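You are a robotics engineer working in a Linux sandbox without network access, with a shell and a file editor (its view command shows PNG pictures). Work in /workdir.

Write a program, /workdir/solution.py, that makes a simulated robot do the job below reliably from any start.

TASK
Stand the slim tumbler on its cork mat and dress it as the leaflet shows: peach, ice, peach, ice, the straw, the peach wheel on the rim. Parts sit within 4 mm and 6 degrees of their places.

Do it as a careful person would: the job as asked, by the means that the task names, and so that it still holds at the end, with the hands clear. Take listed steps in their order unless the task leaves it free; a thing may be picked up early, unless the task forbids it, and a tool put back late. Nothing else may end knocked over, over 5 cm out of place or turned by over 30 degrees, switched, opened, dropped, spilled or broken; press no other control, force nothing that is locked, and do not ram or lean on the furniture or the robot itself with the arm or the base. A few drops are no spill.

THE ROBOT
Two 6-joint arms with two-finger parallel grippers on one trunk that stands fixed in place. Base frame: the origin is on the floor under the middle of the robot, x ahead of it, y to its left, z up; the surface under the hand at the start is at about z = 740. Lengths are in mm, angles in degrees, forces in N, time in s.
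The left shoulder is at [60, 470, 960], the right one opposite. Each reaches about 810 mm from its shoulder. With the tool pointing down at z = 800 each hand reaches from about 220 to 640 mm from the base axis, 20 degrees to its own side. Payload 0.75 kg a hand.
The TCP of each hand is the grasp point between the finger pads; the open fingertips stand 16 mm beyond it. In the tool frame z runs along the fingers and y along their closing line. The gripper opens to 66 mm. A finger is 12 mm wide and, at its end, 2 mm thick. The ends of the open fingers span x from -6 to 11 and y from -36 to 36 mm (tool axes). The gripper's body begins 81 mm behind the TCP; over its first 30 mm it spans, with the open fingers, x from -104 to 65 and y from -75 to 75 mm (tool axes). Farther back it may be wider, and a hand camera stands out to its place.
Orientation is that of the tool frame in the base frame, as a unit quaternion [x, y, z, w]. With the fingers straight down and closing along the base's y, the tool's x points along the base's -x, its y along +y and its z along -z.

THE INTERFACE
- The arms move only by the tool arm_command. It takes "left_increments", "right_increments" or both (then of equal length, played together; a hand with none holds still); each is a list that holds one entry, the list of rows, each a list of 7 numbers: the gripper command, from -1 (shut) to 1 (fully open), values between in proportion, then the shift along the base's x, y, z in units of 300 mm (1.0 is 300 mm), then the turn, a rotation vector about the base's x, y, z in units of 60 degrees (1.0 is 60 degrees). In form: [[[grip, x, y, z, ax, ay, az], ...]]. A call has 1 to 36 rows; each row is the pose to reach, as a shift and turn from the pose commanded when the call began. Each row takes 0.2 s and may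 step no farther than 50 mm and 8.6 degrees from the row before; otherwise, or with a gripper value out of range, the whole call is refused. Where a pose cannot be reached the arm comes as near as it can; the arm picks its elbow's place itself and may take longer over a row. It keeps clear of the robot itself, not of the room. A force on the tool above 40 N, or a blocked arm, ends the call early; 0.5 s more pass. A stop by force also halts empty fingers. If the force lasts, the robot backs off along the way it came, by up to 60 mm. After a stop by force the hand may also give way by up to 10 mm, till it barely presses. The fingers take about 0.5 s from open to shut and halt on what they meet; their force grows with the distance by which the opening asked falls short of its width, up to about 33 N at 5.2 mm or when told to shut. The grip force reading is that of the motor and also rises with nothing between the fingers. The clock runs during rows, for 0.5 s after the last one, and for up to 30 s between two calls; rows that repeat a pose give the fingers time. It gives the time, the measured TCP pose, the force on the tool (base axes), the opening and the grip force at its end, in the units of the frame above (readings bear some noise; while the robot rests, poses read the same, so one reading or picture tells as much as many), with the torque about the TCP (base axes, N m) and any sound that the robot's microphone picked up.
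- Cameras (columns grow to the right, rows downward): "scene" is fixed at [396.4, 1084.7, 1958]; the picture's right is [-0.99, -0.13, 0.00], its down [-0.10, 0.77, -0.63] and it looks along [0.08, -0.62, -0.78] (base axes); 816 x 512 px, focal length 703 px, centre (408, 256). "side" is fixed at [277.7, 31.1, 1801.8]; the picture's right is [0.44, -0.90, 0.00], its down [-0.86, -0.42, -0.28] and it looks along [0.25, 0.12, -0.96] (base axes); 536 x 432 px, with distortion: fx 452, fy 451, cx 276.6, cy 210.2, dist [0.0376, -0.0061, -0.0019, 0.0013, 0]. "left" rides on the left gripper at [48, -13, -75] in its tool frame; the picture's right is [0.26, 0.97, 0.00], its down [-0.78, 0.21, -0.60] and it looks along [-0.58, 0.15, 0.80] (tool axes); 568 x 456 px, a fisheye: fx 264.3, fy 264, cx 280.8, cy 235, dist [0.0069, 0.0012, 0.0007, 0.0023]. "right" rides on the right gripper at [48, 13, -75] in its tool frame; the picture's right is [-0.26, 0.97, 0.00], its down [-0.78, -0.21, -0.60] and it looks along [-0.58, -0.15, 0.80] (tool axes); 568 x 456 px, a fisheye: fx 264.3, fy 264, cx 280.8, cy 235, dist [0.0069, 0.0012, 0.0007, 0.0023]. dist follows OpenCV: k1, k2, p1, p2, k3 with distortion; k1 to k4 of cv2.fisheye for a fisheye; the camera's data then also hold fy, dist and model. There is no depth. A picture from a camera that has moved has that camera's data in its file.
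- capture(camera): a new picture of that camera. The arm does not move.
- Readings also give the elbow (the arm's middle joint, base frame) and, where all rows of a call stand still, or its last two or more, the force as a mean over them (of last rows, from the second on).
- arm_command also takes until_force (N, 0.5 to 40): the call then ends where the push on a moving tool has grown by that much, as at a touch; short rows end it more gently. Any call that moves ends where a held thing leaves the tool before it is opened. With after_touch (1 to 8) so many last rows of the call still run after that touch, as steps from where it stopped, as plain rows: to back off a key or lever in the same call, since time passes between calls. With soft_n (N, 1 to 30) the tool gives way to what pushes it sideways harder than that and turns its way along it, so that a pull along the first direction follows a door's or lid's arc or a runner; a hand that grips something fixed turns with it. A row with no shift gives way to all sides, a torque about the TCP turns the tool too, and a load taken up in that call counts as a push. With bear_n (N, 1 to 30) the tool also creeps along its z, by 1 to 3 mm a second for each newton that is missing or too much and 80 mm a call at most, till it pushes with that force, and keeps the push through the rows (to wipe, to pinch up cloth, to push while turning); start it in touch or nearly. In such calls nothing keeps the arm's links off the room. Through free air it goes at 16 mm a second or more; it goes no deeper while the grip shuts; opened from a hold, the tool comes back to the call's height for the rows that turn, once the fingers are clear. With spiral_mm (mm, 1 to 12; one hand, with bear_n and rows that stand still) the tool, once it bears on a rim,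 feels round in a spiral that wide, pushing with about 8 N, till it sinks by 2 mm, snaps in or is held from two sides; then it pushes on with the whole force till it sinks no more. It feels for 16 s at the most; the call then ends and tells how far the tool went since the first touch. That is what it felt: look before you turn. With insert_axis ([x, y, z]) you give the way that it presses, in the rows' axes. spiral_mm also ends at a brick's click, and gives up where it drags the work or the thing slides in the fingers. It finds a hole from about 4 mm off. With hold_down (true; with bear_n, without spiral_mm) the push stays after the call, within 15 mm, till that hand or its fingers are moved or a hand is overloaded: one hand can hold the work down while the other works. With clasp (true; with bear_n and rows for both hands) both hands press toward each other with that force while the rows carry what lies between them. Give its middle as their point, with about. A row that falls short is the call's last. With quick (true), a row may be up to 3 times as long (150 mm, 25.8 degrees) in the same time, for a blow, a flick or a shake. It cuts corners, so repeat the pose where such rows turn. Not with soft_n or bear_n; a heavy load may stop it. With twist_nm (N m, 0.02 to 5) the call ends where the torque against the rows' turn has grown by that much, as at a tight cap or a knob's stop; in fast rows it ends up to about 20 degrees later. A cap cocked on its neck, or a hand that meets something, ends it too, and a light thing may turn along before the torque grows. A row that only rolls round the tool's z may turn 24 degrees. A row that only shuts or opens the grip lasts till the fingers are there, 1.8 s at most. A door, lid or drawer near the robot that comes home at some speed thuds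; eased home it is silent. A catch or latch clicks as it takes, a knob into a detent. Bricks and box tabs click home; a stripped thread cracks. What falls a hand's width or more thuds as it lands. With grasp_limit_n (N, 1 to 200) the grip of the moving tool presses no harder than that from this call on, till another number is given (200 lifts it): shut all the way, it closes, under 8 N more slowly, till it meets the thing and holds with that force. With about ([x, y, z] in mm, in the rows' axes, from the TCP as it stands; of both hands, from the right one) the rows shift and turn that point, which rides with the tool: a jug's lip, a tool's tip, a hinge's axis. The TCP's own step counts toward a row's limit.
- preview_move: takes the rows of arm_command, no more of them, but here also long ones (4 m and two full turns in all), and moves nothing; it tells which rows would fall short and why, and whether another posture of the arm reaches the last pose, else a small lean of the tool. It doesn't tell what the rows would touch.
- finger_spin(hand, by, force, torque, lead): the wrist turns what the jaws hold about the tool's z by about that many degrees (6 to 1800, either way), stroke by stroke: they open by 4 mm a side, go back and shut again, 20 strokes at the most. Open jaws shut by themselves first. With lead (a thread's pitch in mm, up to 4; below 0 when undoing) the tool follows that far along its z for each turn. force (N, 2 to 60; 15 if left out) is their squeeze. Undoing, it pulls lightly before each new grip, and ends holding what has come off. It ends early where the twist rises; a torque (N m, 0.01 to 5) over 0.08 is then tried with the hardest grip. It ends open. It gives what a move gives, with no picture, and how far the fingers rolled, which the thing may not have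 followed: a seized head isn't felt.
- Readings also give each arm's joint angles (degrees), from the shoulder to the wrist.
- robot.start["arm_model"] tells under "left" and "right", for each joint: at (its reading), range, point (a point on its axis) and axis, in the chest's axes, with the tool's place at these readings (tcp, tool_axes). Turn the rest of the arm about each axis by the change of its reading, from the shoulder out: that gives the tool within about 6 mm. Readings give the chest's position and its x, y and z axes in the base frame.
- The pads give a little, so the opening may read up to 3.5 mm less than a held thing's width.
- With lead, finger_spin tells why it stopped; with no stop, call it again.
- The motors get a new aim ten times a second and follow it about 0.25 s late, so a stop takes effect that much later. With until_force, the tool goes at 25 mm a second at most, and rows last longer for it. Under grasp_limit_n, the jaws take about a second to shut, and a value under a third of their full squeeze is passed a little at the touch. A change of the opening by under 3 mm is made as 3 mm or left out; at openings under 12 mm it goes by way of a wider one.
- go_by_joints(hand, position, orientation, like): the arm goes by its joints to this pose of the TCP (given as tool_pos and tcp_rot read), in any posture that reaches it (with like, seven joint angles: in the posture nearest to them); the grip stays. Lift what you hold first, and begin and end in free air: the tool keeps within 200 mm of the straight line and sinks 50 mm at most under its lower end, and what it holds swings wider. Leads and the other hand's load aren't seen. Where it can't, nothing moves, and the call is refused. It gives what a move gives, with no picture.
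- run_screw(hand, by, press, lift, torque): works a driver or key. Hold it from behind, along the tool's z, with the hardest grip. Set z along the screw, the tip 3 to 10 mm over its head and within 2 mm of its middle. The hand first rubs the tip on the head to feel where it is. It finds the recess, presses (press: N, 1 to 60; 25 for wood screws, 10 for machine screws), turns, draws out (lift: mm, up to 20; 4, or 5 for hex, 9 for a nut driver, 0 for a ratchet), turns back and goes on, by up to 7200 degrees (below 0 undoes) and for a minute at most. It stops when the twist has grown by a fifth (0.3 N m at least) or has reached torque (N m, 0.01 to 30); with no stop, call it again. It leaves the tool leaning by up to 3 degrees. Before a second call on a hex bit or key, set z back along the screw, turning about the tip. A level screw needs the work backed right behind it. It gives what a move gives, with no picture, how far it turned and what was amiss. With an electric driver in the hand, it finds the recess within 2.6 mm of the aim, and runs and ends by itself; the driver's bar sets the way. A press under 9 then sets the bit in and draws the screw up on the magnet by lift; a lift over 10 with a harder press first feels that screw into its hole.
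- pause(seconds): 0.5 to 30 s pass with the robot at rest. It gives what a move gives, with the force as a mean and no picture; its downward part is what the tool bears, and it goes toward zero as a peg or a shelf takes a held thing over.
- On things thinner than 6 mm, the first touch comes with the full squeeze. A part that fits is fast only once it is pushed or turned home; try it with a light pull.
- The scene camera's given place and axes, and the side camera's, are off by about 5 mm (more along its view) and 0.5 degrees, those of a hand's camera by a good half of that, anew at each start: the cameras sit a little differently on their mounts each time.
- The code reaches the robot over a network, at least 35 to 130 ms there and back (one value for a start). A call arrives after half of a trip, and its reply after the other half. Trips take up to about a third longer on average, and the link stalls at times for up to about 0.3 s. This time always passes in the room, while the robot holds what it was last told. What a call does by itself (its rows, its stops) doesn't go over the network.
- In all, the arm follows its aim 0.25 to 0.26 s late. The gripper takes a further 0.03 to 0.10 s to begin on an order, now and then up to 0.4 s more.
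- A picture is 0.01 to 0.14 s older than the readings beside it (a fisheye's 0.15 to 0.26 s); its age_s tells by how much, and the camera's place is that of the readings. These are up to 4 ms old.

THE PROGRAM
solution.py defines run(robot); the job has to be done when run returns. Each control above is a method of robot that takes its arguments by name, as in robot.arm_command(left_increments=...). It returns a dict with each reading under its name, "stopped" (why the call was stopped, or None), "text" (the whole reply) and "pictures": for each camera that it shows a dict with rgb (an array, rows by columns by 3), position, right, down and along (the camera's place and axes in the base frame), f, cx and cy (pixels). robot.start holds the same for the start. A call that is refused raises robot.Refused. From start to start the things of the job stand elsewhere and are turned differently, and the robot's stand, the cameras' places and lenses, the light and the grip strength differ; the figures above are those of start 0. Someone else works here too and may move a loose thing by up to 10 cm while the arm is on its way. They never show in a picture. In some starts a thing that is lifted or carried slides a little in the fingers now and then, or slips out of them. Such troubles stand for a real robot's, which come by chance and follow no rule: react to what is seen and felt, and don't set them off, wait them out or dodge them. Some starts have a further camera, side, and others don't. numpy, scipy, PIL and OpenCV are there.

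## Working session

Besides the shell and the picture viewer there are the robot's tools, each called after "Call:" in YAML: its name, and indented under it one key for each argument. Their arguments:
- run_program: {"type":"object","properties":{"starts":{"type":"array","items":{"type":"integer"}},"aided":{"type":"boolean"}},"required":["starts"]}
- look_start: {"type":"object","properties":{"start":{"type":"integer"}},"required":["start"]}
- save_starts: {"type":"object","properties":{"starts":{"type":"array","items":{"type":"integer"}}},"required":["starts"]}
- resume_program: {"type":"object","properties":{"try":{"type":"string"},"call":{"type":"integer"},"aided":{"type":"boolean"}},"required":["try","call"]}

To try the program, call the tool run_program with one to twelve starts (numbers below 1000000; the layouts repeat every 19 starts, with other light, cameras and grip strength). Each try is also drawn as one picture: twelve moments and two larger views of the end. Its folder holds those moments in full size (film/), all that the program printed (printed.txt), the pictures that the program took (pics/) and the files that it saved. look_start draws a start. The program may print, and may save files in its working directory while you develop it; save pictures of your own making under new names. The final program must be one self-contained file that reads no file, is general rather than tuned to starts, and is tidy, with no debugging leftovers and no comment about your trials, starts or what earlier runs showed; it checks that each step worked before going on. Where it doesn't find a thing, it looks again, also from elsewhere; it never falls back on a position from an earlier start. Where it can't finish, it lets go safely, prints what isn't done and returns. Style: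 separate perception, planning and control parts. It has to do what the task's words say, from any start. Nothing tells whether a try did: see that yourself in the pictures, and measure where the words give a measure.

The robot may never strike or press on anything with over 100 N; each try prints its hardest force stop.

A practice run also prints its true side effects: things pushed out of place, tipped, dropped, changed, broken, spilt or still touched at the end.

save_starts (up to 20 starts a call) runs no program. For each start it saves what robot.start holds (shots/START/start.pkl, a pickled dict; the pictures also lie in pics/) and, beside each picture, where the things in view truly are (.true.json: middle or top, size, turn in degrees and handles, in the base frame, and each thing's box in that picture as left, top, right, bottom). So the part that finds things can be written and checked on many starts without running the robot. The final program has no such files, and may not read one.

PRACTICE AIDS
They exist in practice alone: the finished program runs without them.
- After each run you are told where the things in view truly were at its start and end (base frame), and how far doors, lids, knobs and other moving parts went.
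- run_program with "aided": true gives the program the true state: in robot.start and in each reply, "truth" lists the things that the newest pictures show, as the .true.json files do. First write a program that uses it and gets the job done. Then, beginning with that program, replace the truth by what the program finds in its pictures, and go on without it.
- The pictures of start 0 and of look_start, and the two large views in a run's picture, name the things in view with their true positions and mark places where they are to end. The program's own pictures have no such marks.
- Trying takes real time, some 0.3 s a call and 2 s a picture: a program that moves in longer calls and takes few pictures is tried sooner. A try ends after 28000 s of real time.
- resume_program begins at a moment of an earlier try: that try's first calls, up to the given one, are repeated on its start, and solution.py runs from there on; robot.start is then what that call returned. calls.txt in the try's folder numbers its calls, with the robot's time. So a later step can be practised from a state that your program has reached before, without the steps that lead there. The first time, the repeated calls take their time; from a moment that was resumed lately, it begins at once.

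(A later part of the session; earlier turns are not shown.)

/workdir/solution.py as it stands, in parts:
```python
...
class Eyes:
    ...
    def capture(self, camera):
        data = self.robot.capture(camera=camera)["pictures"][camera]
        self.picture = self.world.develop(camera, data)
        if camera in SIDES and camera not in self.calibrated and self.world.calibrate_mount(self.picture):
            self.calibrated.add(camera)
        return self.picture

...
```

```bash
cd /workdir && sed -n 1,420p src/p6_job.py
```

```text
# ======================================================================================
# The job: finding, taking and carrying
# ======================================================================================

@dataclass
class Grip:
    """How a thing is taken."""
    opening: float          # of the fingers on their way in
    width: float            # of the thing between them
    depth: float            # how far the thing stands out over the pads
    force: float = None     # to shut the fingers with; none for a pinch

    @property
    def raised(self):
        """How far the pads lie over the middle of a cube."""
        return self.width / 2 - self.depth


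class Worker:
    """The skills that the steps share."""
    HOMES = {PEACH: "board", WHEEL: "board", ICE: "pan", STRAW: "stand"}
    CLOSE_VIEWS = [(140, 25, 0), (110, 30, 30), (110, 30, -30)]     # height, lean, swing
    LOOKOUTS = {"left": [(540, 310), (450, 90), (560, 520), (620, 130), (400, 300), (400, 520), (580, 700),
                         (400, 720), (720, 480), (680, 290), (320, 160)],
                "right": [(520, -110), (420, -200), (420, 0), (660, -130)]}
    PARKING = {"left": (400, 480), "right": (400, -340)}

    def __init__(self, robot):
        self.robot = robot
        self.world = World(robot.start)
        self.eyes = Eyes(robot, self.world)
        self.arms = {side: Arm(robot, self.world, side) for side in SIDES}
        self.left, self.right = self.arms["left"], self.arms["right"]
        self.things, self.where, self.place = self.world.things, self.world.where, self.world.place
        self.fixed_cameras = [camera for camera in self.world.cameras if camera not in SIDES]
        self.done, self.doubts, self.attempt = set(), {}, 0

    def park(self, arm):
        point = np.array([*self.PARKING[arm.side], 1010.0])
        goal = hand_at(point, arm.plan.outward(point), 15)
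        if length(twist_between(arm.tool, goal)) > 30:
            arm.travel(goal)

    def survey(self):
        """Takes stock with the fixed cameras and from over the middle of the table."""
        large = [self.things[name] for name in ("glass", "mat", "board", "pan", "stand")]
        for camera in self.fixed_cameras:
            self.eyes.look(camera, self.world.develop(camera, self.robot.start["pictures"][camera]))
            for thing in large:
                if thing.pose is None:
                    self.eyes.spot(thing)
        self.park(self.right)
        self.view(self.left, np.array([*self.LOOKOUTS["left"][0], TABLE]), 290)

    def view(self, arm, point, height, lean=15.0, swing=0.0):
        """Looks at a place with a hand's camera, and drops from the world what is plainly not there.

        The right hand sees the left side of the table too poorly to judge it.
        """
        load = self.world.load(arm.side)
        if load is None:
            arm.opening = FULL_WIDTH
        elif load.kind is STRAW:
            height = max(height, GLASS_HEIGHT + STRAW_LENGTH + 10)
        arm.travel(arm.plan.view(point * [1, 1, 0] + TABLE * UP, height, lean, swing))
        for thing, seen in self.eyes.look(arm.side).items():
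            judged = arm is self.left or length((self.place(thing) - point)[:2]) < 130
            if seen is False and judged and thing.holder is None and thing.fit.visible > 0.8 and thing not in self.done:
                print("gone", thing.name, round(thing.fit.support, 2))  # dbg
                self.world.lose(thing)

    def find(self, thing):
        """Searches from one viewpoint after another till the thing's place is known."""
        if thing.pose is None and not any(self.search(thing)):
            raise Trouble(f"the {thing.name} is not to be found")

    def search(self, thing):
        arm = self.right if thing.kind in (STAND, STRAW) else self.left
        small, last = thing.kind in self.HOMES, None if thing.last_pose is None else thing.last_pose[:3, 3]
        if small:
            home = self.things[self.HOMES[thing.kind]]
            for height, lean, swing in self.CLOSE_VIEWS:
                self.find(home)
                self.view(arm, self.place(home), height + 110 * (thing.kind is STRAW), lean, swing)
                if home.pose is not None:
                    self.spot_contents(home)
                yield thing.pose is not None
        elif last is not None:
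            yield self.eyes.spot(thing, around(last, 130))
        if last is not None:
            self.view(arm, last, 200 if small else 290)
            yield self.eyes.spot(thing, around(last, 160))
        for point in self.LOOKOUTS[arm.side]:
            for camera in () if small else self.fixed_cameras:
                self.eyes.look(camera)
                yield self.eyes.spot(thing)
            yield self.look_out(arm, point, thing, 200 if small and arm is self.left else 290)
        if thing.kind in (PEACH, ICE):
            yield self.search_right_side(thing)

    def look_out(self, arm, point, thing, height):
        """Looks for a thing round a point, from another side with each try."""
        point = np.array([*point, TABLE])
        self.view(arm, point, height, swing=(0, 0, 30, -30)[self.attempt % 4])
        return self.eyes.spot(thing, around(point, 200) if thing.kind in self.HOMES else WORK_AREA)

    def search_right_side(self, piece):
        """Looks with the right hand, from over the straw's top, for a piece that has slid across the table."""
        self.park(self.left)
        found = any(self.look_out(self.right, point, piece, 235) for point in self.LOOKOUTS["right"])
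        self.park(self.right)
        return found

    def spot_contents(self, home):
        for name in ("wheel", "peach 1", "peach 2", "ice 1", "ice 2", "straw"):
            thing, point = self.things[name], self.place(home)
            if self.HOMES[thing.kind] == home.name and thing.pose is None and thing not in self.done:
                if thing.kind is STRAW:
                    self.eyes.spot_at(thing, pose(point + (STRAW.height - STAND.height) * UP), [3, 3, 0.3, 2, 2, 0])
                else:
                    self.eyes.spot(thing, around(point, 1.4 * home.kind.radius), self.world.ground(point))

    def miss(self, thing):
        if thing.holder is None:
            self.world.lose(thing)
        raise Trouble(f"the {thing.name} is not where it was")

    def verify(self, thing, seen):
        """Fails if a thing was missing in a picture, unless it has been found at this place since such a doubt."""
        if seen[thing] is False and length(self.place(thing) - self.doubts.get(thing, 0)) > 8:
            self.doubts[thing] = self.place(thing)
            self.miss(thing)

    def confirm(self, arm, thing):
        self.verify(thing, self.eyes.look(arm.side))

    def take(self, arm, thing, choose, grip):
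        """Comes in to the hand's pose that choose gives, and shuts the fingers.

        The hand comes down from above, but to the straw along the fingers, which keeps it in sight.
        """
        def backed(distance):
            T = self.where(thing) @ grasp
            return shifted(T, distance * (-T[:3, 2] if thing.kind is STRAW else UP))

        grasp = inverse(self.where(thing)) @ choose()
        arm.opening = FULL_WIDTH
        arm.travel(arm.plan.within_reach(backed(grip.depth + 70)))
        self.world.loosen(thing.span, [1.5, 1.5, 0, 0, 0, 0])
        self.confirm(arm, thing)
        if not grip.force:
            arm.prime()
        arm.opening = grip.opening
        grasp = inverse(self.where(thing)) @ choose()
        for distance in (grip.depth + 35, grip.depth + 12, 0):
            arm.slide(backed(distance), 14.0)
            if distance < grip.depth + 20:
                arm.settle(backed(distance))
            self.confirm(arm, thing)
        arm.settle(backed(0), across=1.0, down=1.5, angle=1.0)
        held = inverse(arm.tool) @ self.where(thing)
        if grip.force:
            arm.shut(grip.force)
        else:
            arm.pinch(grip.width)
        print("took", thing.name, "off", (held @ grasp)[:3, 3], "width", arm.width)  # dbg
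        if not (-5 < arm.width - grip.width < 3 and arm.bears(0.4)):
            arm.open(grip.opening)
            arm.slide(backed(grip.depth + 12), 14.0)
            self.miss(thing)
        self.world.put(thing, centred(held, thing.kind), [0.8, 0.5, 0.8, 0.7, 1.0, 1.0], arm.side)
        arm.held_width = arm.width
        if thing.kind is STRAW:
            self.eyes.stripes = None
            self.check_load(arm)

    def check_load(self, arm, target=None):
        """Measures how the load lies in the fingers now, and where the thing is that it goes to."""
        thing = self.world.load(arm.side)
        lever = thing.pose[:3, 3] - PAD
        self.world.loosen(thing.span, [0.05 if thing.kind is STRAW else 0.4, 0.1, 0.6, 0.2, 0.7, 0.2], lever)
        seen = self.eyes.look(arm.side)
        if (arm.width < 0.6 * arm.held_width
                or thing.kind in (WHEEL, STRAW) and not (self.eyes.shows_load(thing) and arm.bears(0.25))):
            self.world.lose(thing)
            raise Trouble(f"the {thing.name} has slipped out of the fingers")
        if seen[thing] is False and thing.kind is not ICE and self.eyes.spot_slid(thing):
            seen = self.eyes.look(arm.side)
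        self.verify(target, seen)

    def set_down(self, arm, near):
        """Lowers the load onto a free place of the table near a point, and lets go."""
        thing = self.world.load(arm.side)
        height = TABLE + 1 - thing.kind.bulk[:, 2].min()
        points = np.array(list(itertools.product(range(400, 640, 40), range(-200, 640, 40), [height])))
        options = [(length((point - near)[:2]) / 20 + abs(swing) / 10,
                    holding(thing.pose, pose(point), arm.plan.outward(point) + swing))
                   for point in points for swing in (0, -30, 30)]
        goal = arm.plan.choose(options, FULL_WIDTH)
        arm.travel(shifted(goal, 20 * UP), level=thing.kind is GLASS, step=14.0)
        arm.reach(goal, 6.0)
        arm.open()
        self.world.put(thing, shifted(goal @ thing.pose, -UP), [3, 3, 1, 0.15, 0.15, 5])
        arm.rise(75, 14.0)

    def recover(self):
        """Finds out what the hands still hold."""
        for arm in self.arms.values():
            with suppress(Trouble):
                if self.world.load(arm.side) is not None:
                    self.check_load(arm)
            if self.world.load(arm.side) is None and arm.opening < 15:
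                arm.open(arm.width + 10)

    def withdraw(self):
        """Empties the hands and takes them clear."""
        for arm in self.arms.values():
            with suppress(Trouble):
                if self.world.load(arm.side) is not None:
                    self.set_down(arm, arm.tool[:3, 3])
                arm.open()
                self.park(arm)


# ======================================================================================
# The job: its steps
# ======================================================================================

class Job(Worker):
    TRIES = 8
    PIECES = ("peach 1", "ice 1", "peach 2", "ice 2")
    PIECE_GRIPS = {PEACH: Grip(40, PEACH_SIDE, 11, force=3), ICE: Grip(48, ICE_SIDE, 18, force=12)}
    GLASS_GRIP = Grip(FULL_WIDTH, 2 * GLASS_RADIUS, 44, force=32)
    STRAW_GRIP = Grip(40, 2 * STRAW_RADIUS, 12)
    WHEEL_GRIP = Grip(30, WHEEL_THICKNESS, 13)

    def __init__(self, robot):
        super().__init__(robot)
        self.glass, self.mat, self.straw, self.wheel = (self.things[n] for n in ("glass", "mat", "straw", "wheel"))
        self.filled, self.obstacles, self.leeway = 0.0, [], 7.0

    def seat(self):
        return self.place(self.mat) + (GLASS_HEIGHT - MAT_RECESS) * UP

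    def take_glass(self):
        """Grips the glass deeply, in case it slides. A straw that may stand in it leaves less room for that."""
        arm, glass, seat = self.left, self.glass, self.seat
        grip = self.GLASS_GRIP if self.straw.last_pose is None else replace(self.GLASS_GRIP, depth=28)

        def choose():
            point, heading = self.place(glass) - grip.depth * UP, arm.plan.outward(seat())
            options = [(abs(lean - 20) / 3 + abs(swing) / 10 + arm.plan.strain(hand_at(seat(), heading, lean)),
                        hand_at(point, arm.plan.outward(point) + swing, lean))
                       for lean in range(10, 50, 5) for swing in (-30, -15, 0, 15, 30)]
            return arm.plan.choose(options, FULL_WIDTH, [glass])

        self.find(glass)
        self.take(arm, glass, choose, grip)
        arm.rise(26, 10.0)

    def stand_glass(self):
        arm, glass, mat, seat = self.left, self.glass, self.mat, self.seat

        def over_seat(height):
            heading = arm.plan.outward(seat())      # the held glass hangs with its foot a little toward the robot
            return holding(glass.pose, pose(seat() + height * UP + 1.5 * direction(heading)), heading)

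        self.find(mat)
        if glass.holder is None:
            self.take_glass()
        self.check_load(arm)
        riders = [thing for thing in (self.straw, self.wheel) if self.left_at_glass(thing)]
        for thing in riders:
            self.world.loosen(thing.span, [4, 4, 1, 1, 1, 3])
        away = (self.place(glass) - seat()) * [1, 1, 0]
        short_of_mat = shifted(over_seat(22), 88 * unit(away))
        if length(away) > 100 and arm.plan.clearance(short_of_mat, arm.width, riders) > 10:
            arm.travel(short_of_mat, level=True, step=14.0, gap=10.0, ignore=riders)
            self.check_load(arm)        # a glass that has slid down would push the mat away
        arm.travel(over_seat(22), level=True, step=14.0, gap=10.0, ignore=riders)
        for height in (14, 9, 9):
            self.check_load(arm, mat)
            self.world.measure_foot(self.eyes.picture)
            arm.reach(over_seat(height), 8.0)
        arm.reach(over_seat(3.5), 3.0)
        arm.slide(over_seat(-1.5), 3.0)
        foot = placed(self.where(glass), -GLASS_HEIGHT * UP)
        arm.open()
        self.world.put(glass, pose([*foot[:2], seat()[2]]), [2, 2, 1, 0.15, 0.15, 0])
        self.world.loosen(mat.span, [1.5, 1.5, 0, 0, 0, 0])
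        for height in (16, 60):
            arm.rise(height, 14.0)
            self.confirm(arm, glass)
            self.world.measure_foot(self.eyes.picture)
        if self.filled and not riders:
            self.look_into_glass()
            self.eyes.note_inside()
        print("glass offset", self.place(glass) - seat())  # dbg
        if self.glass_offset() > 1.8 + 0.3 * self.attempt:
            raise Trouble("the glass is not in the middle of its mat")

    def find_glass(self):
        """Finds the glass, and stands it back in the middle of its mat if it has moved."""
        self.find(self.glass)
        allowed = 4.5 if self.left_at_glass(self.straw) else 3.2 + 0.15 * self.attempt
        if not any(map(self.world.load, SIDES)) and self.glass_offset() > allowed:
            self.view(self.left, self.place(self.mat), 290)
            if self.glass_offset() > allowed:
                self.stand_glass()
        elif self.glass.holder is not None:
            self.stand_glass()

    def glass_offset(self):
        self.find(self.mat)
        return length((self.place(self.glass) - self.seat())[:2])

    def left_at_glass(self, thing):
        """Whether the thing was let go of, or last seen, at the glass."""
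        T = thing.last_pose if thing.pose is None else thing.pose
        return thing.holder is None and T is not None and length(T[:2, 3] - self.place(self.glass)[:2]) < 70

    def look_into_glass(self, aside=0.0):
        if self.world.load("left") is None:
            self.left.opening = FULL_WIDTH
        self.left.travel(self.left.plan.view_down(self.place(self.glass) + 120 * UP + aside))
        self.confirm(self.left, self.glass)

    def has_landed(self, piece):
        """Looks for the piece in the glass, and notes how it lies. Its fall may have shifted the glass."""
        self.world.loosen(self.glass.span, [1, 1, 0, 0, 0, 0])
        self.look_into_glass()
        T = self.eyes.spot_in_glass(piece, GLASS_DEPTH - self.filled - 15)
        if T is not None:
            self.filled += 30.5
            self.obstacles.append((placed(T, piece.kind.shape), 1.5 if piece.kind is ICE else 0.0))
            self.done.add(piece)
        return T is not None

    def grasps(self, arm, piece, for_drop):
        """The ways to take a piece, with their costs. For the drop, the hand's lean has to suit the glass too."""
        plan, grip, T, rim = arm.plan, self.PIECE_GRIPS[piece.kind], self.where(piece), self.place(self.glass)
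        pads, faces, options = T[:3, 3] + grip.raised * UP, bearing(T[:3, 0]) + np.arange(0, 360, 90), []
        for lean in range(0, 55, 6):
            cost = abs(lean - 18) / 3
            if for_drop:
                cost += max(plan.strain(hand_at(rim + height * UP, plan.outward(rim), lean)) for height in (0, 50))
            options += [(cost + askew ** 2 / 24 + abs(bank), hand_at(pads, face + askew, lean, bank))
                        for face in faces for askew in (0, -12, 12, -24, 24) for bank in (0, -9, 9)]
        return options

    def can_take(self, piece, for_drop, ignore=()):
        options, opening = self.grasps(self.left, piece, for_drop), self.PIECE_GRIPS[piece.kind].opening
        return self.left.plan.cheapest(options, opening, [piece, *ignore])[0] < np.inf

    def take_piece(self, arm, piece, for_drop):
        grip = self.PIECE_GRIPS[piece.kind]
        self.take(arm, piece, lambda: arm.plan.choose(self.grasps(arm, piece, for_drop), grip.opening, [piece]), grip)
        arm.rise(45)

    def pass_over(self, piece):
        """Has the right hand bring a piece as near to the left arm as it can, to another place with each try."""
        arm = self.right
        if piece.holder is None:
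            self.take_piece(arm, piece, for_drop=False)
        self.check_load(arm)
        self.set_down(arm, self.left.plan.kinematics.shoulder + 150 * self.attempt * direction(0))

    def bring_near(self, piece):
        """Moves a piece from an awkward place into the open. If it lies behind the glass, that is set aside for it."""
        arm = self.left

        def in_the_open(swing):
            return arm.plan.kinematics.shoulder + 440 * direction(arm.plan.outward(self.seat()) + swing)

        if self.place(piece)[1] < 50:
            self.find_straw()
            if not self.can_take(piece, for_drop=False):
                self.pass_over(piece)
            self.park(self.right)
        if not self.can_take(piece, for_drop=False) and self.can_take(piece, for_drop=False, ignore=[self.glass]):
            self.take_glass()
            self.check_load(arm)
            self.set_down(arm, in_the_open(40))
        self.take_piece(arm, piece, for_drop=False)
        self.check_load(arm)
        self.set_down(arm, in_the_open(18))
        self.find_glass()

    def add_piece(self, piece):
        arm, glass, grip = self.left, self.glass, self.PIECE_GRIPS[piece.kind]

        def over_glass(height):
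            return holding(piece.pose, pose(self.place(glass) + height * UP), arm.plan.outward(self.place(glass)))

        if piece.holder == "right":
            self.pass_over(piece)
        self.park(self.right)
        self.find(glass)
        if glass.holder is None and piece.pose is None and self.left_at_glass(piece) and self.has_landed(piece):
            return
        self.find_glass()
        if piece.holder is None:
            self.find(piece)
            if not self.can_take(piece, for_drop=True):
                self.bring_near(piece)
            self.take_piece(arm, piece, for_drop=True)
        self.check_load(arm)
        arm.travel(over_glass(52))
        for height in (26, 26, 10, 2.5 - grip.raised):
            self.check_load(arm, glass)
            arm.reach(over_glass(height))
        arm.open(grip.width + 9)
        self.world.lose(piece)
        arm.rise(35, 12.0)
        if not self.has_landed(piece):
            raise Trouble(f"the {piece.name} has not landed in the glass")

    def find_straw(self):
        stand = self.things["stand"]
        self.park(self.left)
```

```bash
cd /workdir && awk '$2>200 && $2<315' runs/096_start93/calls.txt | tr '\n' ';'; echo; ls runs/096_start93/pics | grep png | sed -n 60,150p | tr '\n' ' '; cat runs/096_start93/pics/$(ls runs/096_start93/pics | grep left.json | sed -n 80p)
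```

```text
157 204.3 s arm_command;158 204.4 s capture;159 206.3 s arm_command;160 206.5 s capture;161 208.0 s arm_command;162 209.0 s arm_command;163 209.2 s capture;164 210.7 s arm_command;165 211.8 s arm_command;166 212.9 s arm_command;167 213.9 s arm_command;168 214.1 s capture;169 216.2 s arm_command;170 217.2 s arm_command;171 218.7 s arm_command;172 218.8 s capture;173 222.6 s arm_command;174 222.7 s capture;175 224.5 s arm_command;176 225.6 s arm_command;177 226.6 s arm_command;178 226.7 s capture;179 228.1 s arm_command;180 228.2 s capture;181 229.8 s arm_command;182 230.8 s arm_command;183 231.9 s arm_command;184 232.9 s arm_command;185 233.9 s arm_command;186 234.0 s capture;187 235.4 s arm_command;188 236.4 s arm_command;189 237.5 s arm_command;190 238.7 s arm_command;191 240.4 s arm_command;192 245.1 s arm_command;193 245.2 s capture;194 250.4 s arm_command;195 250.5 s capture;196 252.4 s arm_command;197 252.5 s capture;198 254.1 s arm_command;199 255.1 s arm_command;200 256.2 s arm_command;201 257.2 s arm_command;202 258.2 s arm_command;203 258.4 s capture;204 260.1 s arm_command;205 261.1 s arm_command;206 262.2 s arm_command;207 263.2 s arm_command;208 264.3 s arm_command;209 265.3 s arm_command;210 265.5 s capture;211 266.6 s arm_command;212 267.7 s arm_command;213 268.7 s arm_command;214 271.3 s arm_command;215 272.3 s arm_command;216 273.8 s arm_command;217 273.9 s capture;218 280.9 s arm_command;219 281.1 s capture;220 282.8 s arm_command;221 283.8 s arm_command;222 284.9 s arm_command;223 285.0 s capture;224 286.4 s arm_command;225 287.4 s arm_command;226 288.5 s arm_command;227 289.5 s arm_command;228 289.8 s capture;229 291.3 s arm_command;230 292.4 s arm_command;231 292.5 s capture;232 293.9 s arm_command;233 294.9 s arm_command;234 300.8 s arm_command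;235 302.4 s arm_command;236 307.1 s arm_command;237 307.3 s capture;238 312.7 s arm_command;239 312.8 s capture;240 313.1 s capture;241 313.5 s capture;
227_left.png 229_left.png 236_left.png 243_left.png 251_left.png 253_left.png 258_left.png 263_left.png 266_left.png 273_left.png 275_left.png 276_scene.png 277_side.png 279_left.png 280_scene.png 281_side.png 283_left.png 284_scene.png 285_side.png 287_left.png 288_scene.png 289_side.png 291_left.png 292_scene.png 293_side.png 295_left.png 296_scene.png 297_side.png 299_left.png 300_scene.png 301_side.png 303_left.png 304_scene.png 305_side.png 307_left.png 308_scene.png 309_side.png 311_left.png 312_scene.png 313_side.png 315_left.png 316_scene.png 317_side.png 319_left.png 321_left.png 322_scene.png 323_side.png 325_left.png 326_scene.png 327_side.png 329_left.png 330_scene.png 331_side.png 333_left.png 334_scene.png 335_side.png 337_left.png 338_scene.png 339_side.png 341_left.png 342_scene.png 343_side.png 345_left.png 346_scene.png 347_side.png 349_left.png 350_scene.png 351_side.png 353_left.png 354_scene.png 355_side.png 357_left.png 358_scene.png 359_side.png 361_left.png 362_scene.png 363_side.png 365_left.png 367_left.png 368_scene.png 369_side.png 371_left.png 372_scene.png 373_side.png 375_left.png 376_scene.png 377_side.png 379_left.png 380_scene.png 381_side.png 383_left.png {"position": [394.8, 264.6, 1098.2], "right": [-0.4601, 0.8851, -0.0696], "down": [0.5351, 0.3389, 0.7739], "along": [0.7085, 0.3188, -0.6295], "f": 264.3, "cx": 280.8, "cy": 235.0, "fy": 264.0, "dist": [0.0069, 0.0012, 0.0007, 0.0023], "model": "fisheye", "age_s": 0.199}
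```

```bash
cd /workdir && python - <<'E'
import cv2,glob,numpy as np
fs=sorted(glob.glob('runs/096_start93/pics/*.png'))
sel=[f for f in fs if 205<=int(f.split('/')[-1][:3])<=280]
print([f.split('/')[-1] for f in sel])
ims=[]
for f in sel:
    if 'side' in f: continue
    im=cv2.imread(f); im=cv2.resize(im,(426,342)); cv2.putText(im,f.split('/')[-1][:-4],(5,20),0,0.6,(0,255,0),2); ims.append(im)
while len(ims)%4: ims.append(np.zeros_like(ims[0]))
cv2.imwrite('tmp/a.png',np.vstack([np.hstack(ims[i:i+4]) for i in range(0,len(ims),4)]))
E
```

```text
['208_left.png', '211_left.png', '217_left.png', '225_left.png', '227_left.png', '229_left.png', '236_left.png', '243_left.png', '251_left.png', '253_left.png', '258_left.png', '263_left.png', '266_left.png', '273_left.png', '275_left.png', '276_scene.png', '277_side.png', '279_left.png', '280_scene.png']
```

View /workdir/tmp/a.png

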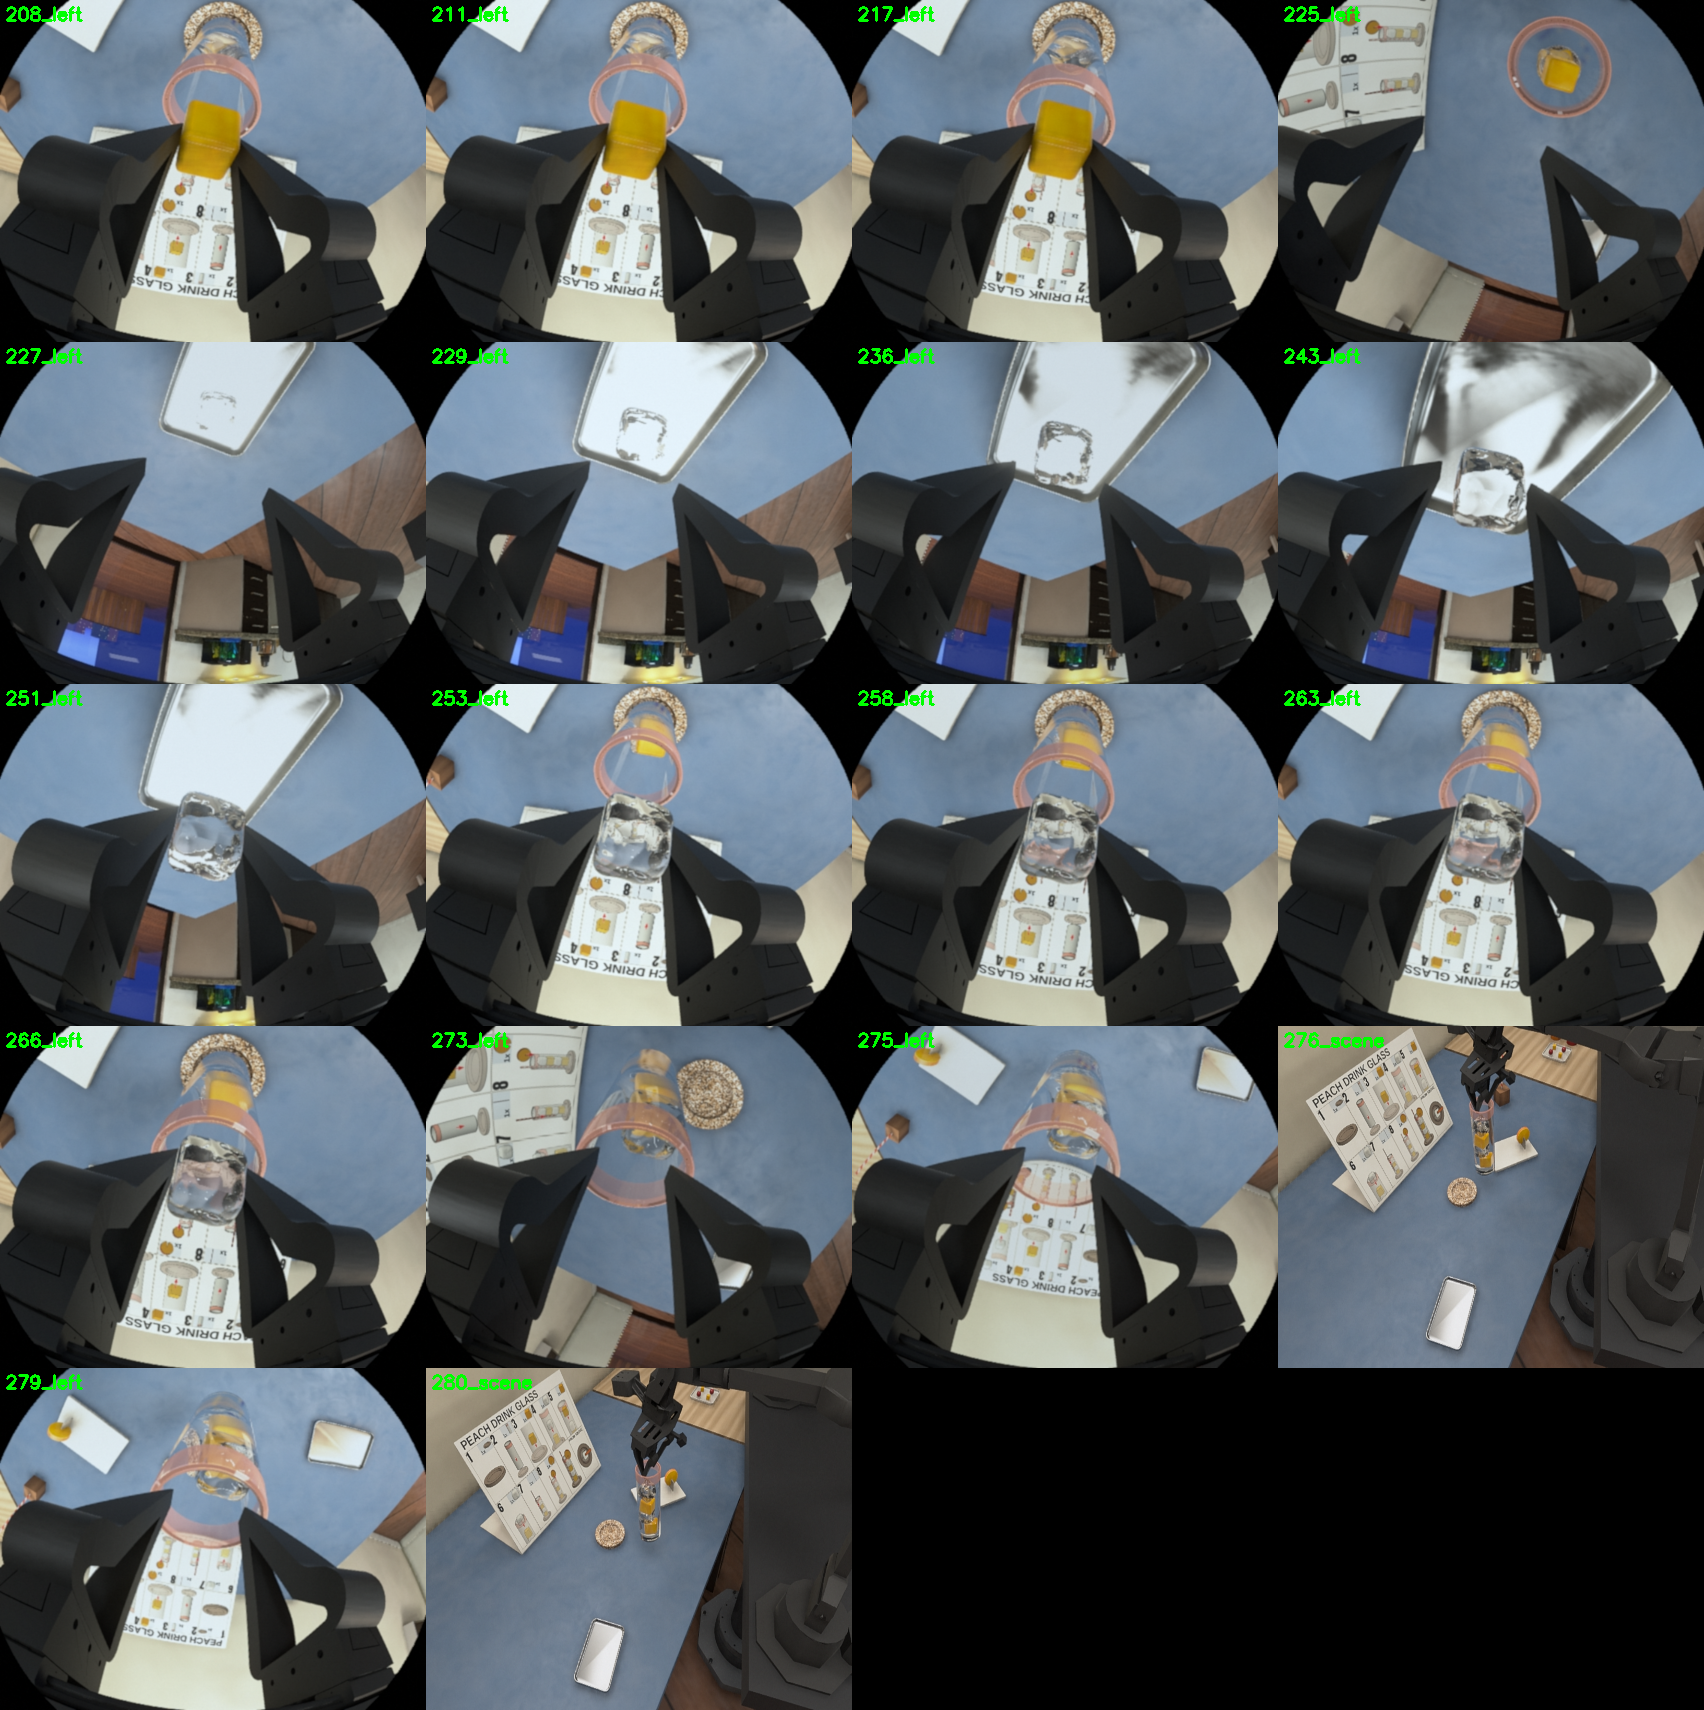

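```bash
cd /workdir && cat src/p5_control.py; grep -n "^PAD\|^FINGER\|^ICE_SIDE\|^PEACH_SIDE\|^GLASS_\|^FULL" src/*.py; ls runs/096_start93/film; diff dev/bak084/p6_job.py src/p6_job.py | grep -n "FULL_WIDTH"; diff dev/bak084/p5_control.py src/p5_control.py
```

```text
# ======================================================================================
# Control
# ======================================================================================

class Arm:
    """Drives one arm. Its joints stick, so each command leads the way that a joint is going."""
    PLAY = np.array([0.10, 0.84, 0.33, 0.0, 0.0, 0.0])      # the lead that a joint needs to move
    MOST_ROWS = 34

    def __init__(self, robot, world, side):
        self.robot, self.world, self.side = robot, world, side
        self.plan, self.model = Planner(world, side), world.arms[side]
        self.opening, self.held_width = FULL_WIDTH, 0.0
        self.forget_command()

    @property
    def tool(self):
        return self.world.tool(self.side)

    @property
    def width(self):
        return self.model.width

    def forget_command(self):
        self.command, self.lead = self.model.joints.copy(), np.zeros(6)

    def play(self, joints):
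        T, _, points = self.model.kinematics.forward(joints)
        reach = length((placed(T, [0, 0, -100]) - points[1])[:2])
        return self.PLAY * [1, reach / 525, 1, 1, 1, 1]

    def send(self, commands, **options):
        """Plays joint commands as rows. Returns why the call was stopped, or None."""
        forward = self.model.kinematics.forward
        start = forward(self.command)[0]
        steps = [twist_between(start, forward(q)[0]) / ([300] * 3 + [60] * 3) for q in commands]
        rows = [[float(self.opening / 33 - 1), *map(float, step)] for step in steps]
        try:
            reply = self.robot.arm_command(**{self.side + "_increments": [rows]}, **options)
        except self.robot.Refused as refusal:
            raise Trouble(f"a move was refused: {refusal}")
        self.world.read(reply)
        self.command = commands[-1]
        if reply["stopped"]:
            self.forget_command()
        return reply["stopped"]

    def follow(self, path, rest=2, **options):
        """Moves along a path of true joint angles, then rests for some rows."""
        joints, command, commands = self.plan.present(), self.command, []
        for following in path:
            step, play = following - joints, self.play(following)
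            lead = np.clip(self.lead + step * play / 0.025, -play, play)
            command = command + step + lead - self.lead
            commands.append(command)
            joints, self.lead = following, lead
        commands += [command] * rest
        for first in range(0, len(commands), self.MOST_ROWS):
            stopped = self.send(commands[first:first + self.MOST_ROWS], **options)
            if stopped:
                raise Trouble(f"the {self.side} arm was stopped: {stopped}")

    def slide(self, goal, step=26.0, **options):
        self.follow(self.plan.line(self.plan.present(), goal, step), **options)

    def rise(self, height, step=26.0):
        self.slide(self.plan.within_reach(shifted(self.tool, height * UP)), step)

    def travel(self, goal, **options):
        self.follow(self.plan.route(goal, max(self.width, self.opening), **options))

    def settle(self, goal, across=0.6, down=1.2, angle=0.6, tries=7):
        """Corrects the pose till it is at the goal, asking a little less with each try."""
        for attempt in range(tries):
            error = twist_between(self.tool, goal) / (1 + 0.15 * attempt)
            if length(error[:2]) < across and abs(error[2]) < down and length(error[3:]) < angle:
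                return
            self.slide(goal, 10.0, rest=1)

    def reach(self, goal, step=10.0):
        self.slide(goal, step)
        self.settle(goal)

    def wait(self, seconds):
        self.world.read(self.robot.pause(seconds=seconds))

    def open(self, width=FULL_WIDTH, **options):
        self.opening = min(width, FULL_WIDTH)
        self.send([self.command] * 2, **options)

    def bears(self, force):
        """Whether the fingers press harder than this. Readings are taken till their noise leaves no doubt."""
        readings = [self.model.squeeze]
        while len(readings) < 8 and abs(np.mean(readings) - force) < 0.55 / np.sqrt(len(readings)):
            self.send([self.command])
            readings.append(self.model.squeeze)
        return np.mean(readings) > force

    def shut(self, force):
        """Shuts the fingers with this force at most."""
        self.opening = 0.0
        self.send([self.command] * 3, grasp_limit_n=force)
        for _ in range(6):
            before = self.width
            self.send([self.command] * 2)
            if abs(self.width - before) < 0.3:
                break

    def prime(self):
        """Readies the empty fingers for a pinch.

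        Under 10 mm they move in steps of 2 mm. They land as far over an even width as twice the
        fraction of their opening, so they close on nothing till that is well short of the next one.
        """
        for _ in range(30):
            self.open(16, grasp_limit_n=200)
            print("prime", self.width)  # dbg
            if 0.45 < self.width % 1 < 0.75:
                break
            self.open(8)

    def pinch(self, width):
        """Closes on a thin, soft thing that shutting would crush, by asking for hardly less than its width."""
        asked = width - 0.15
        for attempt in range(8):
            self.open(16)
            self.open(asked)
            print("pinch", round(asked, 2), self.width, self.model.squeeze)  # dbg
            if self.bears(max(0.9 - 0.1 * attempt, 0.5)) or self.width < 0.8 * width:
                break
            asked = np.clip(self.width + 0.2, 0.9 * width, asked)
src/p2_perception.py:5:GLASS_RADIUS, GLASS_BORE, GLASS_HEIGHT, GLASS_DEPTH = 29.0, 26.0, 160.0, 146.0
src/p2_perception.py:11:PEACH_SIDE, ICE_SIDE = 27.5, 33.0
src/p2_perception.py:51:PAD = np.array([3.0, 0.0, 12.0])    # where the fingers touch what they hold, in the tool frame
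src/p2_perception.py:53:FINGER_CUTS = [(16.35, (-1.94, 7.95), (0.0, 1.7)), (-14, (-12.7, 14.05), (2.9, 14.9)),
src/p4_planning.py:5:FULL_WIDTH = 66.0
00_0s.png
01_240s.png
02_400s.png
03_459s.png
04_505s.png
05_545s.png
06_583s.png
07_606s.png
08_628s.png
09_641s.png
10_659s.png
11_684s.png
17:>             arm.opening = FULL_WIDTH
70c70
<         self.follow(self.plan.route(goal, self.width, **options))
---
>         self.follow(self.plan.route(goal, max(self.width, self.opening), **options))
```

```bash
cd /workdir && cat > dev/x_probe.py <<'E'
import numpy as np
def show(tag, r):
    print(tag, {k: (np.round(v, 2).tolist() if not isinstance(v, str) and v is not None else v) for k, v in r.items() if k.startswith("left_") or k in ("t", "stopped")})
def run(robot):
    show("start", robot.start)
    print(robot.start.get("text", "")[:1200])
    for c in ("left", "scene", "side"):
        r = robot.capture(camera=c)
        if "truth" in r and c == "left":
            for t in r["truth"]:
                print(t)
E
cp dev/x_probe.py solution.py
```

```text
(no output)
```

Call:
resume_program:
  try: "096_start93"
  call: 234
  aided: true

```text
start 93: the program ran to its end; ended at 301 s after 3 calls; force stops 0; side effects: pg glass is still touched; picture: runs/097_start93/film.png
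truly, at the start (base frame, mm): rimmed cork mat middle [592.0, 258.0, 745.0], turned -116.0 degrees; slim sugared tumbler middle [490.0, 399.0, 820.0], turned -140.0 degrees; peach piece middle [500.0, 116.0, 764.0], turned -129.0 degrees; ice block middle [514.0, 605.0, 760.0], turned -83.0 degrees; peach piece middle [496.0, 49.0, 764.0], turned -149.0 degrees; ice block middle [512.0, 545.0, 760.0], turned -97.0 degrees; peach wheel middle [434.0, 31.0, 786.0], turned -141.0 degrees; striped straw middle [562.0, -190.0, 841.0], turned -134.0 degrees; garnish board middle [473.0, 62.0, 761.0], turned -141.0 degrees; wooden straw stand middle [561.0, -188.0, 765.0], turned -134.0 degrees; steel ice pan middle [515.0, 576.0, 746.0], turned -91.0 degrees
truly, at the end (base frame, mm): rimmed cork mat middle [592.0, 258.0, 745.0], turned -116.0 degrees; slim sugared tumbler middle [593.0, 258.0, 825.0], turned -154.0 degrees; ice block middle [586.0, 263.0, 862.0], turned 148.0 degrees; peach wheel middle [434.0, 31.0, 786.0], turned -141.0 degrees; striped straw middle [562.0, -190.0, 841.0], turned -134.0 degrees; garnish board middle [473.0, 62.0, 761.0], turned -141.0 degrees; leaflet middle [868.0, 161.0, 873.0], turned -107.0 degrees; wooden straw stand middle [561.0, -188.0, 765.0], turned -134.0 degrees; peach cube middle [349.0, -549.0, 753.0], turned -105.0 degrees; cocktail cherry middle [396.0, -561.0, 753.0], turned -78.0 degrees; steel ice pan middle [515.0, 576.0, 746.0], turned -91.0 degrees; square fruit dish middle [366.0, -579.0, 746.0], turned -105.0 degrees; peach cube middle [383.0, -609.0, 753.0], turned -87.0 degrees
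right_elbow: [70.8, -465.9, 1265.9]
left joints allow a turn about the tool's z of: [170.0, -170.0]
chest position: [0.0, -0.0, 960.1]
chest axes: [[1.0, 0.0, -0.0001], [0.0, 1.0, 0.0], [0.0001, 0.0, 1.0]]
{'name': 'rimmed cork mat', 'centre': [592.0, 258.0, 745.0], 'size': [96.0, 96.0, 11.0], 'yaw': -116.0, 'tilt': 0, 'foot_top_z': [740.0, 751.0]}
{'name': 'slim sugared tumbler', 'centre': [593.0, 258.0, 825.0], 'size': [58.0, 58.0, 160.0], 'yaw': -154.0, 'tilt': 0, 'foot_top_z': [745.0, 905.0]}
{'name': 'peach piece', 'centre': [591.0, 264.0, 832.0], 'size': [29.0, 29.0, 29.0], 'yaw': -106.0, 'tilt': 10, 'foot_top_z': [814.0, 849.0]}
{'name': 'ice block', 'centre': [586.0, 262.0, 862.0], 'size': [34.0, 33.0, 34.0], 'yaw': 148.0, 'tilt': 16, 'foot_top_z': [840.0, 885.0]}
{'name': 'peach piece', 'centre': [590.0, 254.0, 774.0], 'size': [29.0, 29.0, 29.0], 'yaw': 100.0, 'tilt': 180, 'foot_top_z': [759.0, 788.0]}
{'name': 'ice block', 'centre': [599.0, 257.0, 803.0], 'size': [34.0, 33.0, 34.0], 'yaw': 170.0, 'tilt': 87, 'foot_top_z': [785.0, 822.0]}
{'name': 'peach wheel', 'centre': [434.0, 31.0, 786.0], 'size': [50.0, 10.0, 50.0], 'yaw': -141.0, 'tilt': 0, 'foot_top_z': [761.0, 811.0]}
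{'name': 'striped straw', 'centre': [562.0, -190.0, 841.0], 'size': [6.0, 6.0, 190.0], 'yaw': -134.0, 'tilt': 2, 'foot_top_z': [746.0, 936.0]}
{'name': 'garnish board', 'centre': [473.0, 62.0, 761.0], 'size': [170.0, 110.0, 42.0], 'yaw': -141.0, 'tilt': 0, 'foot_top_z': [740.0, 782.0]}
{'name': 'leaflet', 'centre': [868.0, 161.0, 873.0], 'size': [420.0, 193.0, 265.0], 'yaw': -107.0, 'tilt': 0, 'foot_top_z': [740.0, 1005.0]}
{'name': 'wooden straw stand', 'centre': [561.0, -188.0, 765.0], 'size': [50.0, 50.0, 50.0], 'yaw': -134.0, 'tilt': 0, 'foot_top_z': [740.0, 790.0]}
{'name': 'peach cube', 'centre': [349.0, -549.0, 753.0], 'size': [18.0, 18.0, 18.0], 'yaw': -105.0, 'tilt': 0, 'foot_top_z': [744.0, 762.0]}
{'name': 'cocktail cherry', 'centre': [396.0, -561.0, 753.0], 'size': [22.0, 21.0, 19.0], 'yaw': -78.0, 'tilt': 0, 'foot_top_z': [744.0, 763.0]}
{'name': 'steel ice pan', 'centre': [515.0, 576.0, 746.0], 'size': [140.0, 90.0, 12.0], 'yaw': -91.0, 'tilt': 0, 'foot_top_z': [740.0, 752.0]}
{'name': 'square fruit dish', 'centre': [366.0, -579.0, 746.0], 'size': [120.0, 120.0, 12.0], 'yaw': -105.0, 'tilt': 0, 'foot_top_z': [740.0, 752.0]}
{'name': 'peach cube', 'centre': [383.0, -609.0, 753.0], 'size': [18.0, 18.0, 18.0], 'yaw': -87.0, 'tilt': 0, 'foot_top_z': [744.0, 762.0]}
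```

```bash
cd /workdir && head -22 runs/097_start93/printed.txt | cut -c1-700; ls runs/097_start93/pics; python - <<'E'
import cv2,glob,numpy as np
fs=sorted(glob.glob('/workdir/runs/097_start93/pics/*.png'))
l=[f for f in fs if 'left' in f][-1]; s=[f for f in fs if 'scene' in f][-1]
a=cv2.resize(cv2.imread(l),None,fx=1.6,fy=1.6); b=cv2.imread(s)[60:260,300:520]; b=cv2.resize(b,(803,a.shape[0]),interpolation=cv2.INTER_CUBIC)
cv2.imwrite('/workdir/tmp/a.png',np.hstack([a,b]))
E
```

```text
start {'stopped': None, 't': 300.8, 'left_tool_pos': [591.9, 260.2, 913.7], 'left_tcp_rot': [0.17, 0.97, -0.04, 0.15], 'left_force': [12.9, -4.4, -2.5], 'left_mean force': [14.15, -5.71, -2.13], 'left_moment': [0.06, 0.03, -0.01], 'left_grip_width': 36.4, 'left_finger_force': 0.0, 'left_joint angles': [20.9, 34.4, 0.0, 69.1, 2.1, 58.6, 0.3], 'left_elbow': [264.1, 391.9, 1174.0]}
t: 300.8
left_tool_pos: [591.9, 260.2, 913.7]
left_tcp_rot: [0.17, 0.973, -0.045, 0.15]
left_force: [12.9, -4.4, -2.5]
left_mean force: [14.15, -5.71, -2.13]
left_moment: [0.06, 0.03, -0.01]
left_grip_width: 36.4
left_finger_force: 0.0
left_joint angles: [20.9, 34.4, 0.0, 69.1, 2.1, 58.6, 0.3]
left_elbow: [264.1, 391.9, 1174.0]
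right_tool_pos: [396.5, -339.9, 1027.0]
right_tcp_rot: [-0.18, 0.975, 0.033, 0.128]
right_force: [0.1, -0.3, 0.4]
right_mean force: [0.07, 0.02, -0.06]
right_moment: [0.02, 0.03, 0.02]
right_grip_width: 66.0
right_finger_force: 0.0
right_joint angles: [20.5, -8.9, 0.0, 107.7, 1.3, 66.1, -0.9]
right_elbow: [70.8, -465.9, 1265.9]
left joints allow a turn about the tool's z of: [170.0, -170.0]
chest position: [0.0, -0.0, 960.1]
272_left.json
272_left.png
273_scene.json
273_scene.png
274_side.json
274_side.png
```

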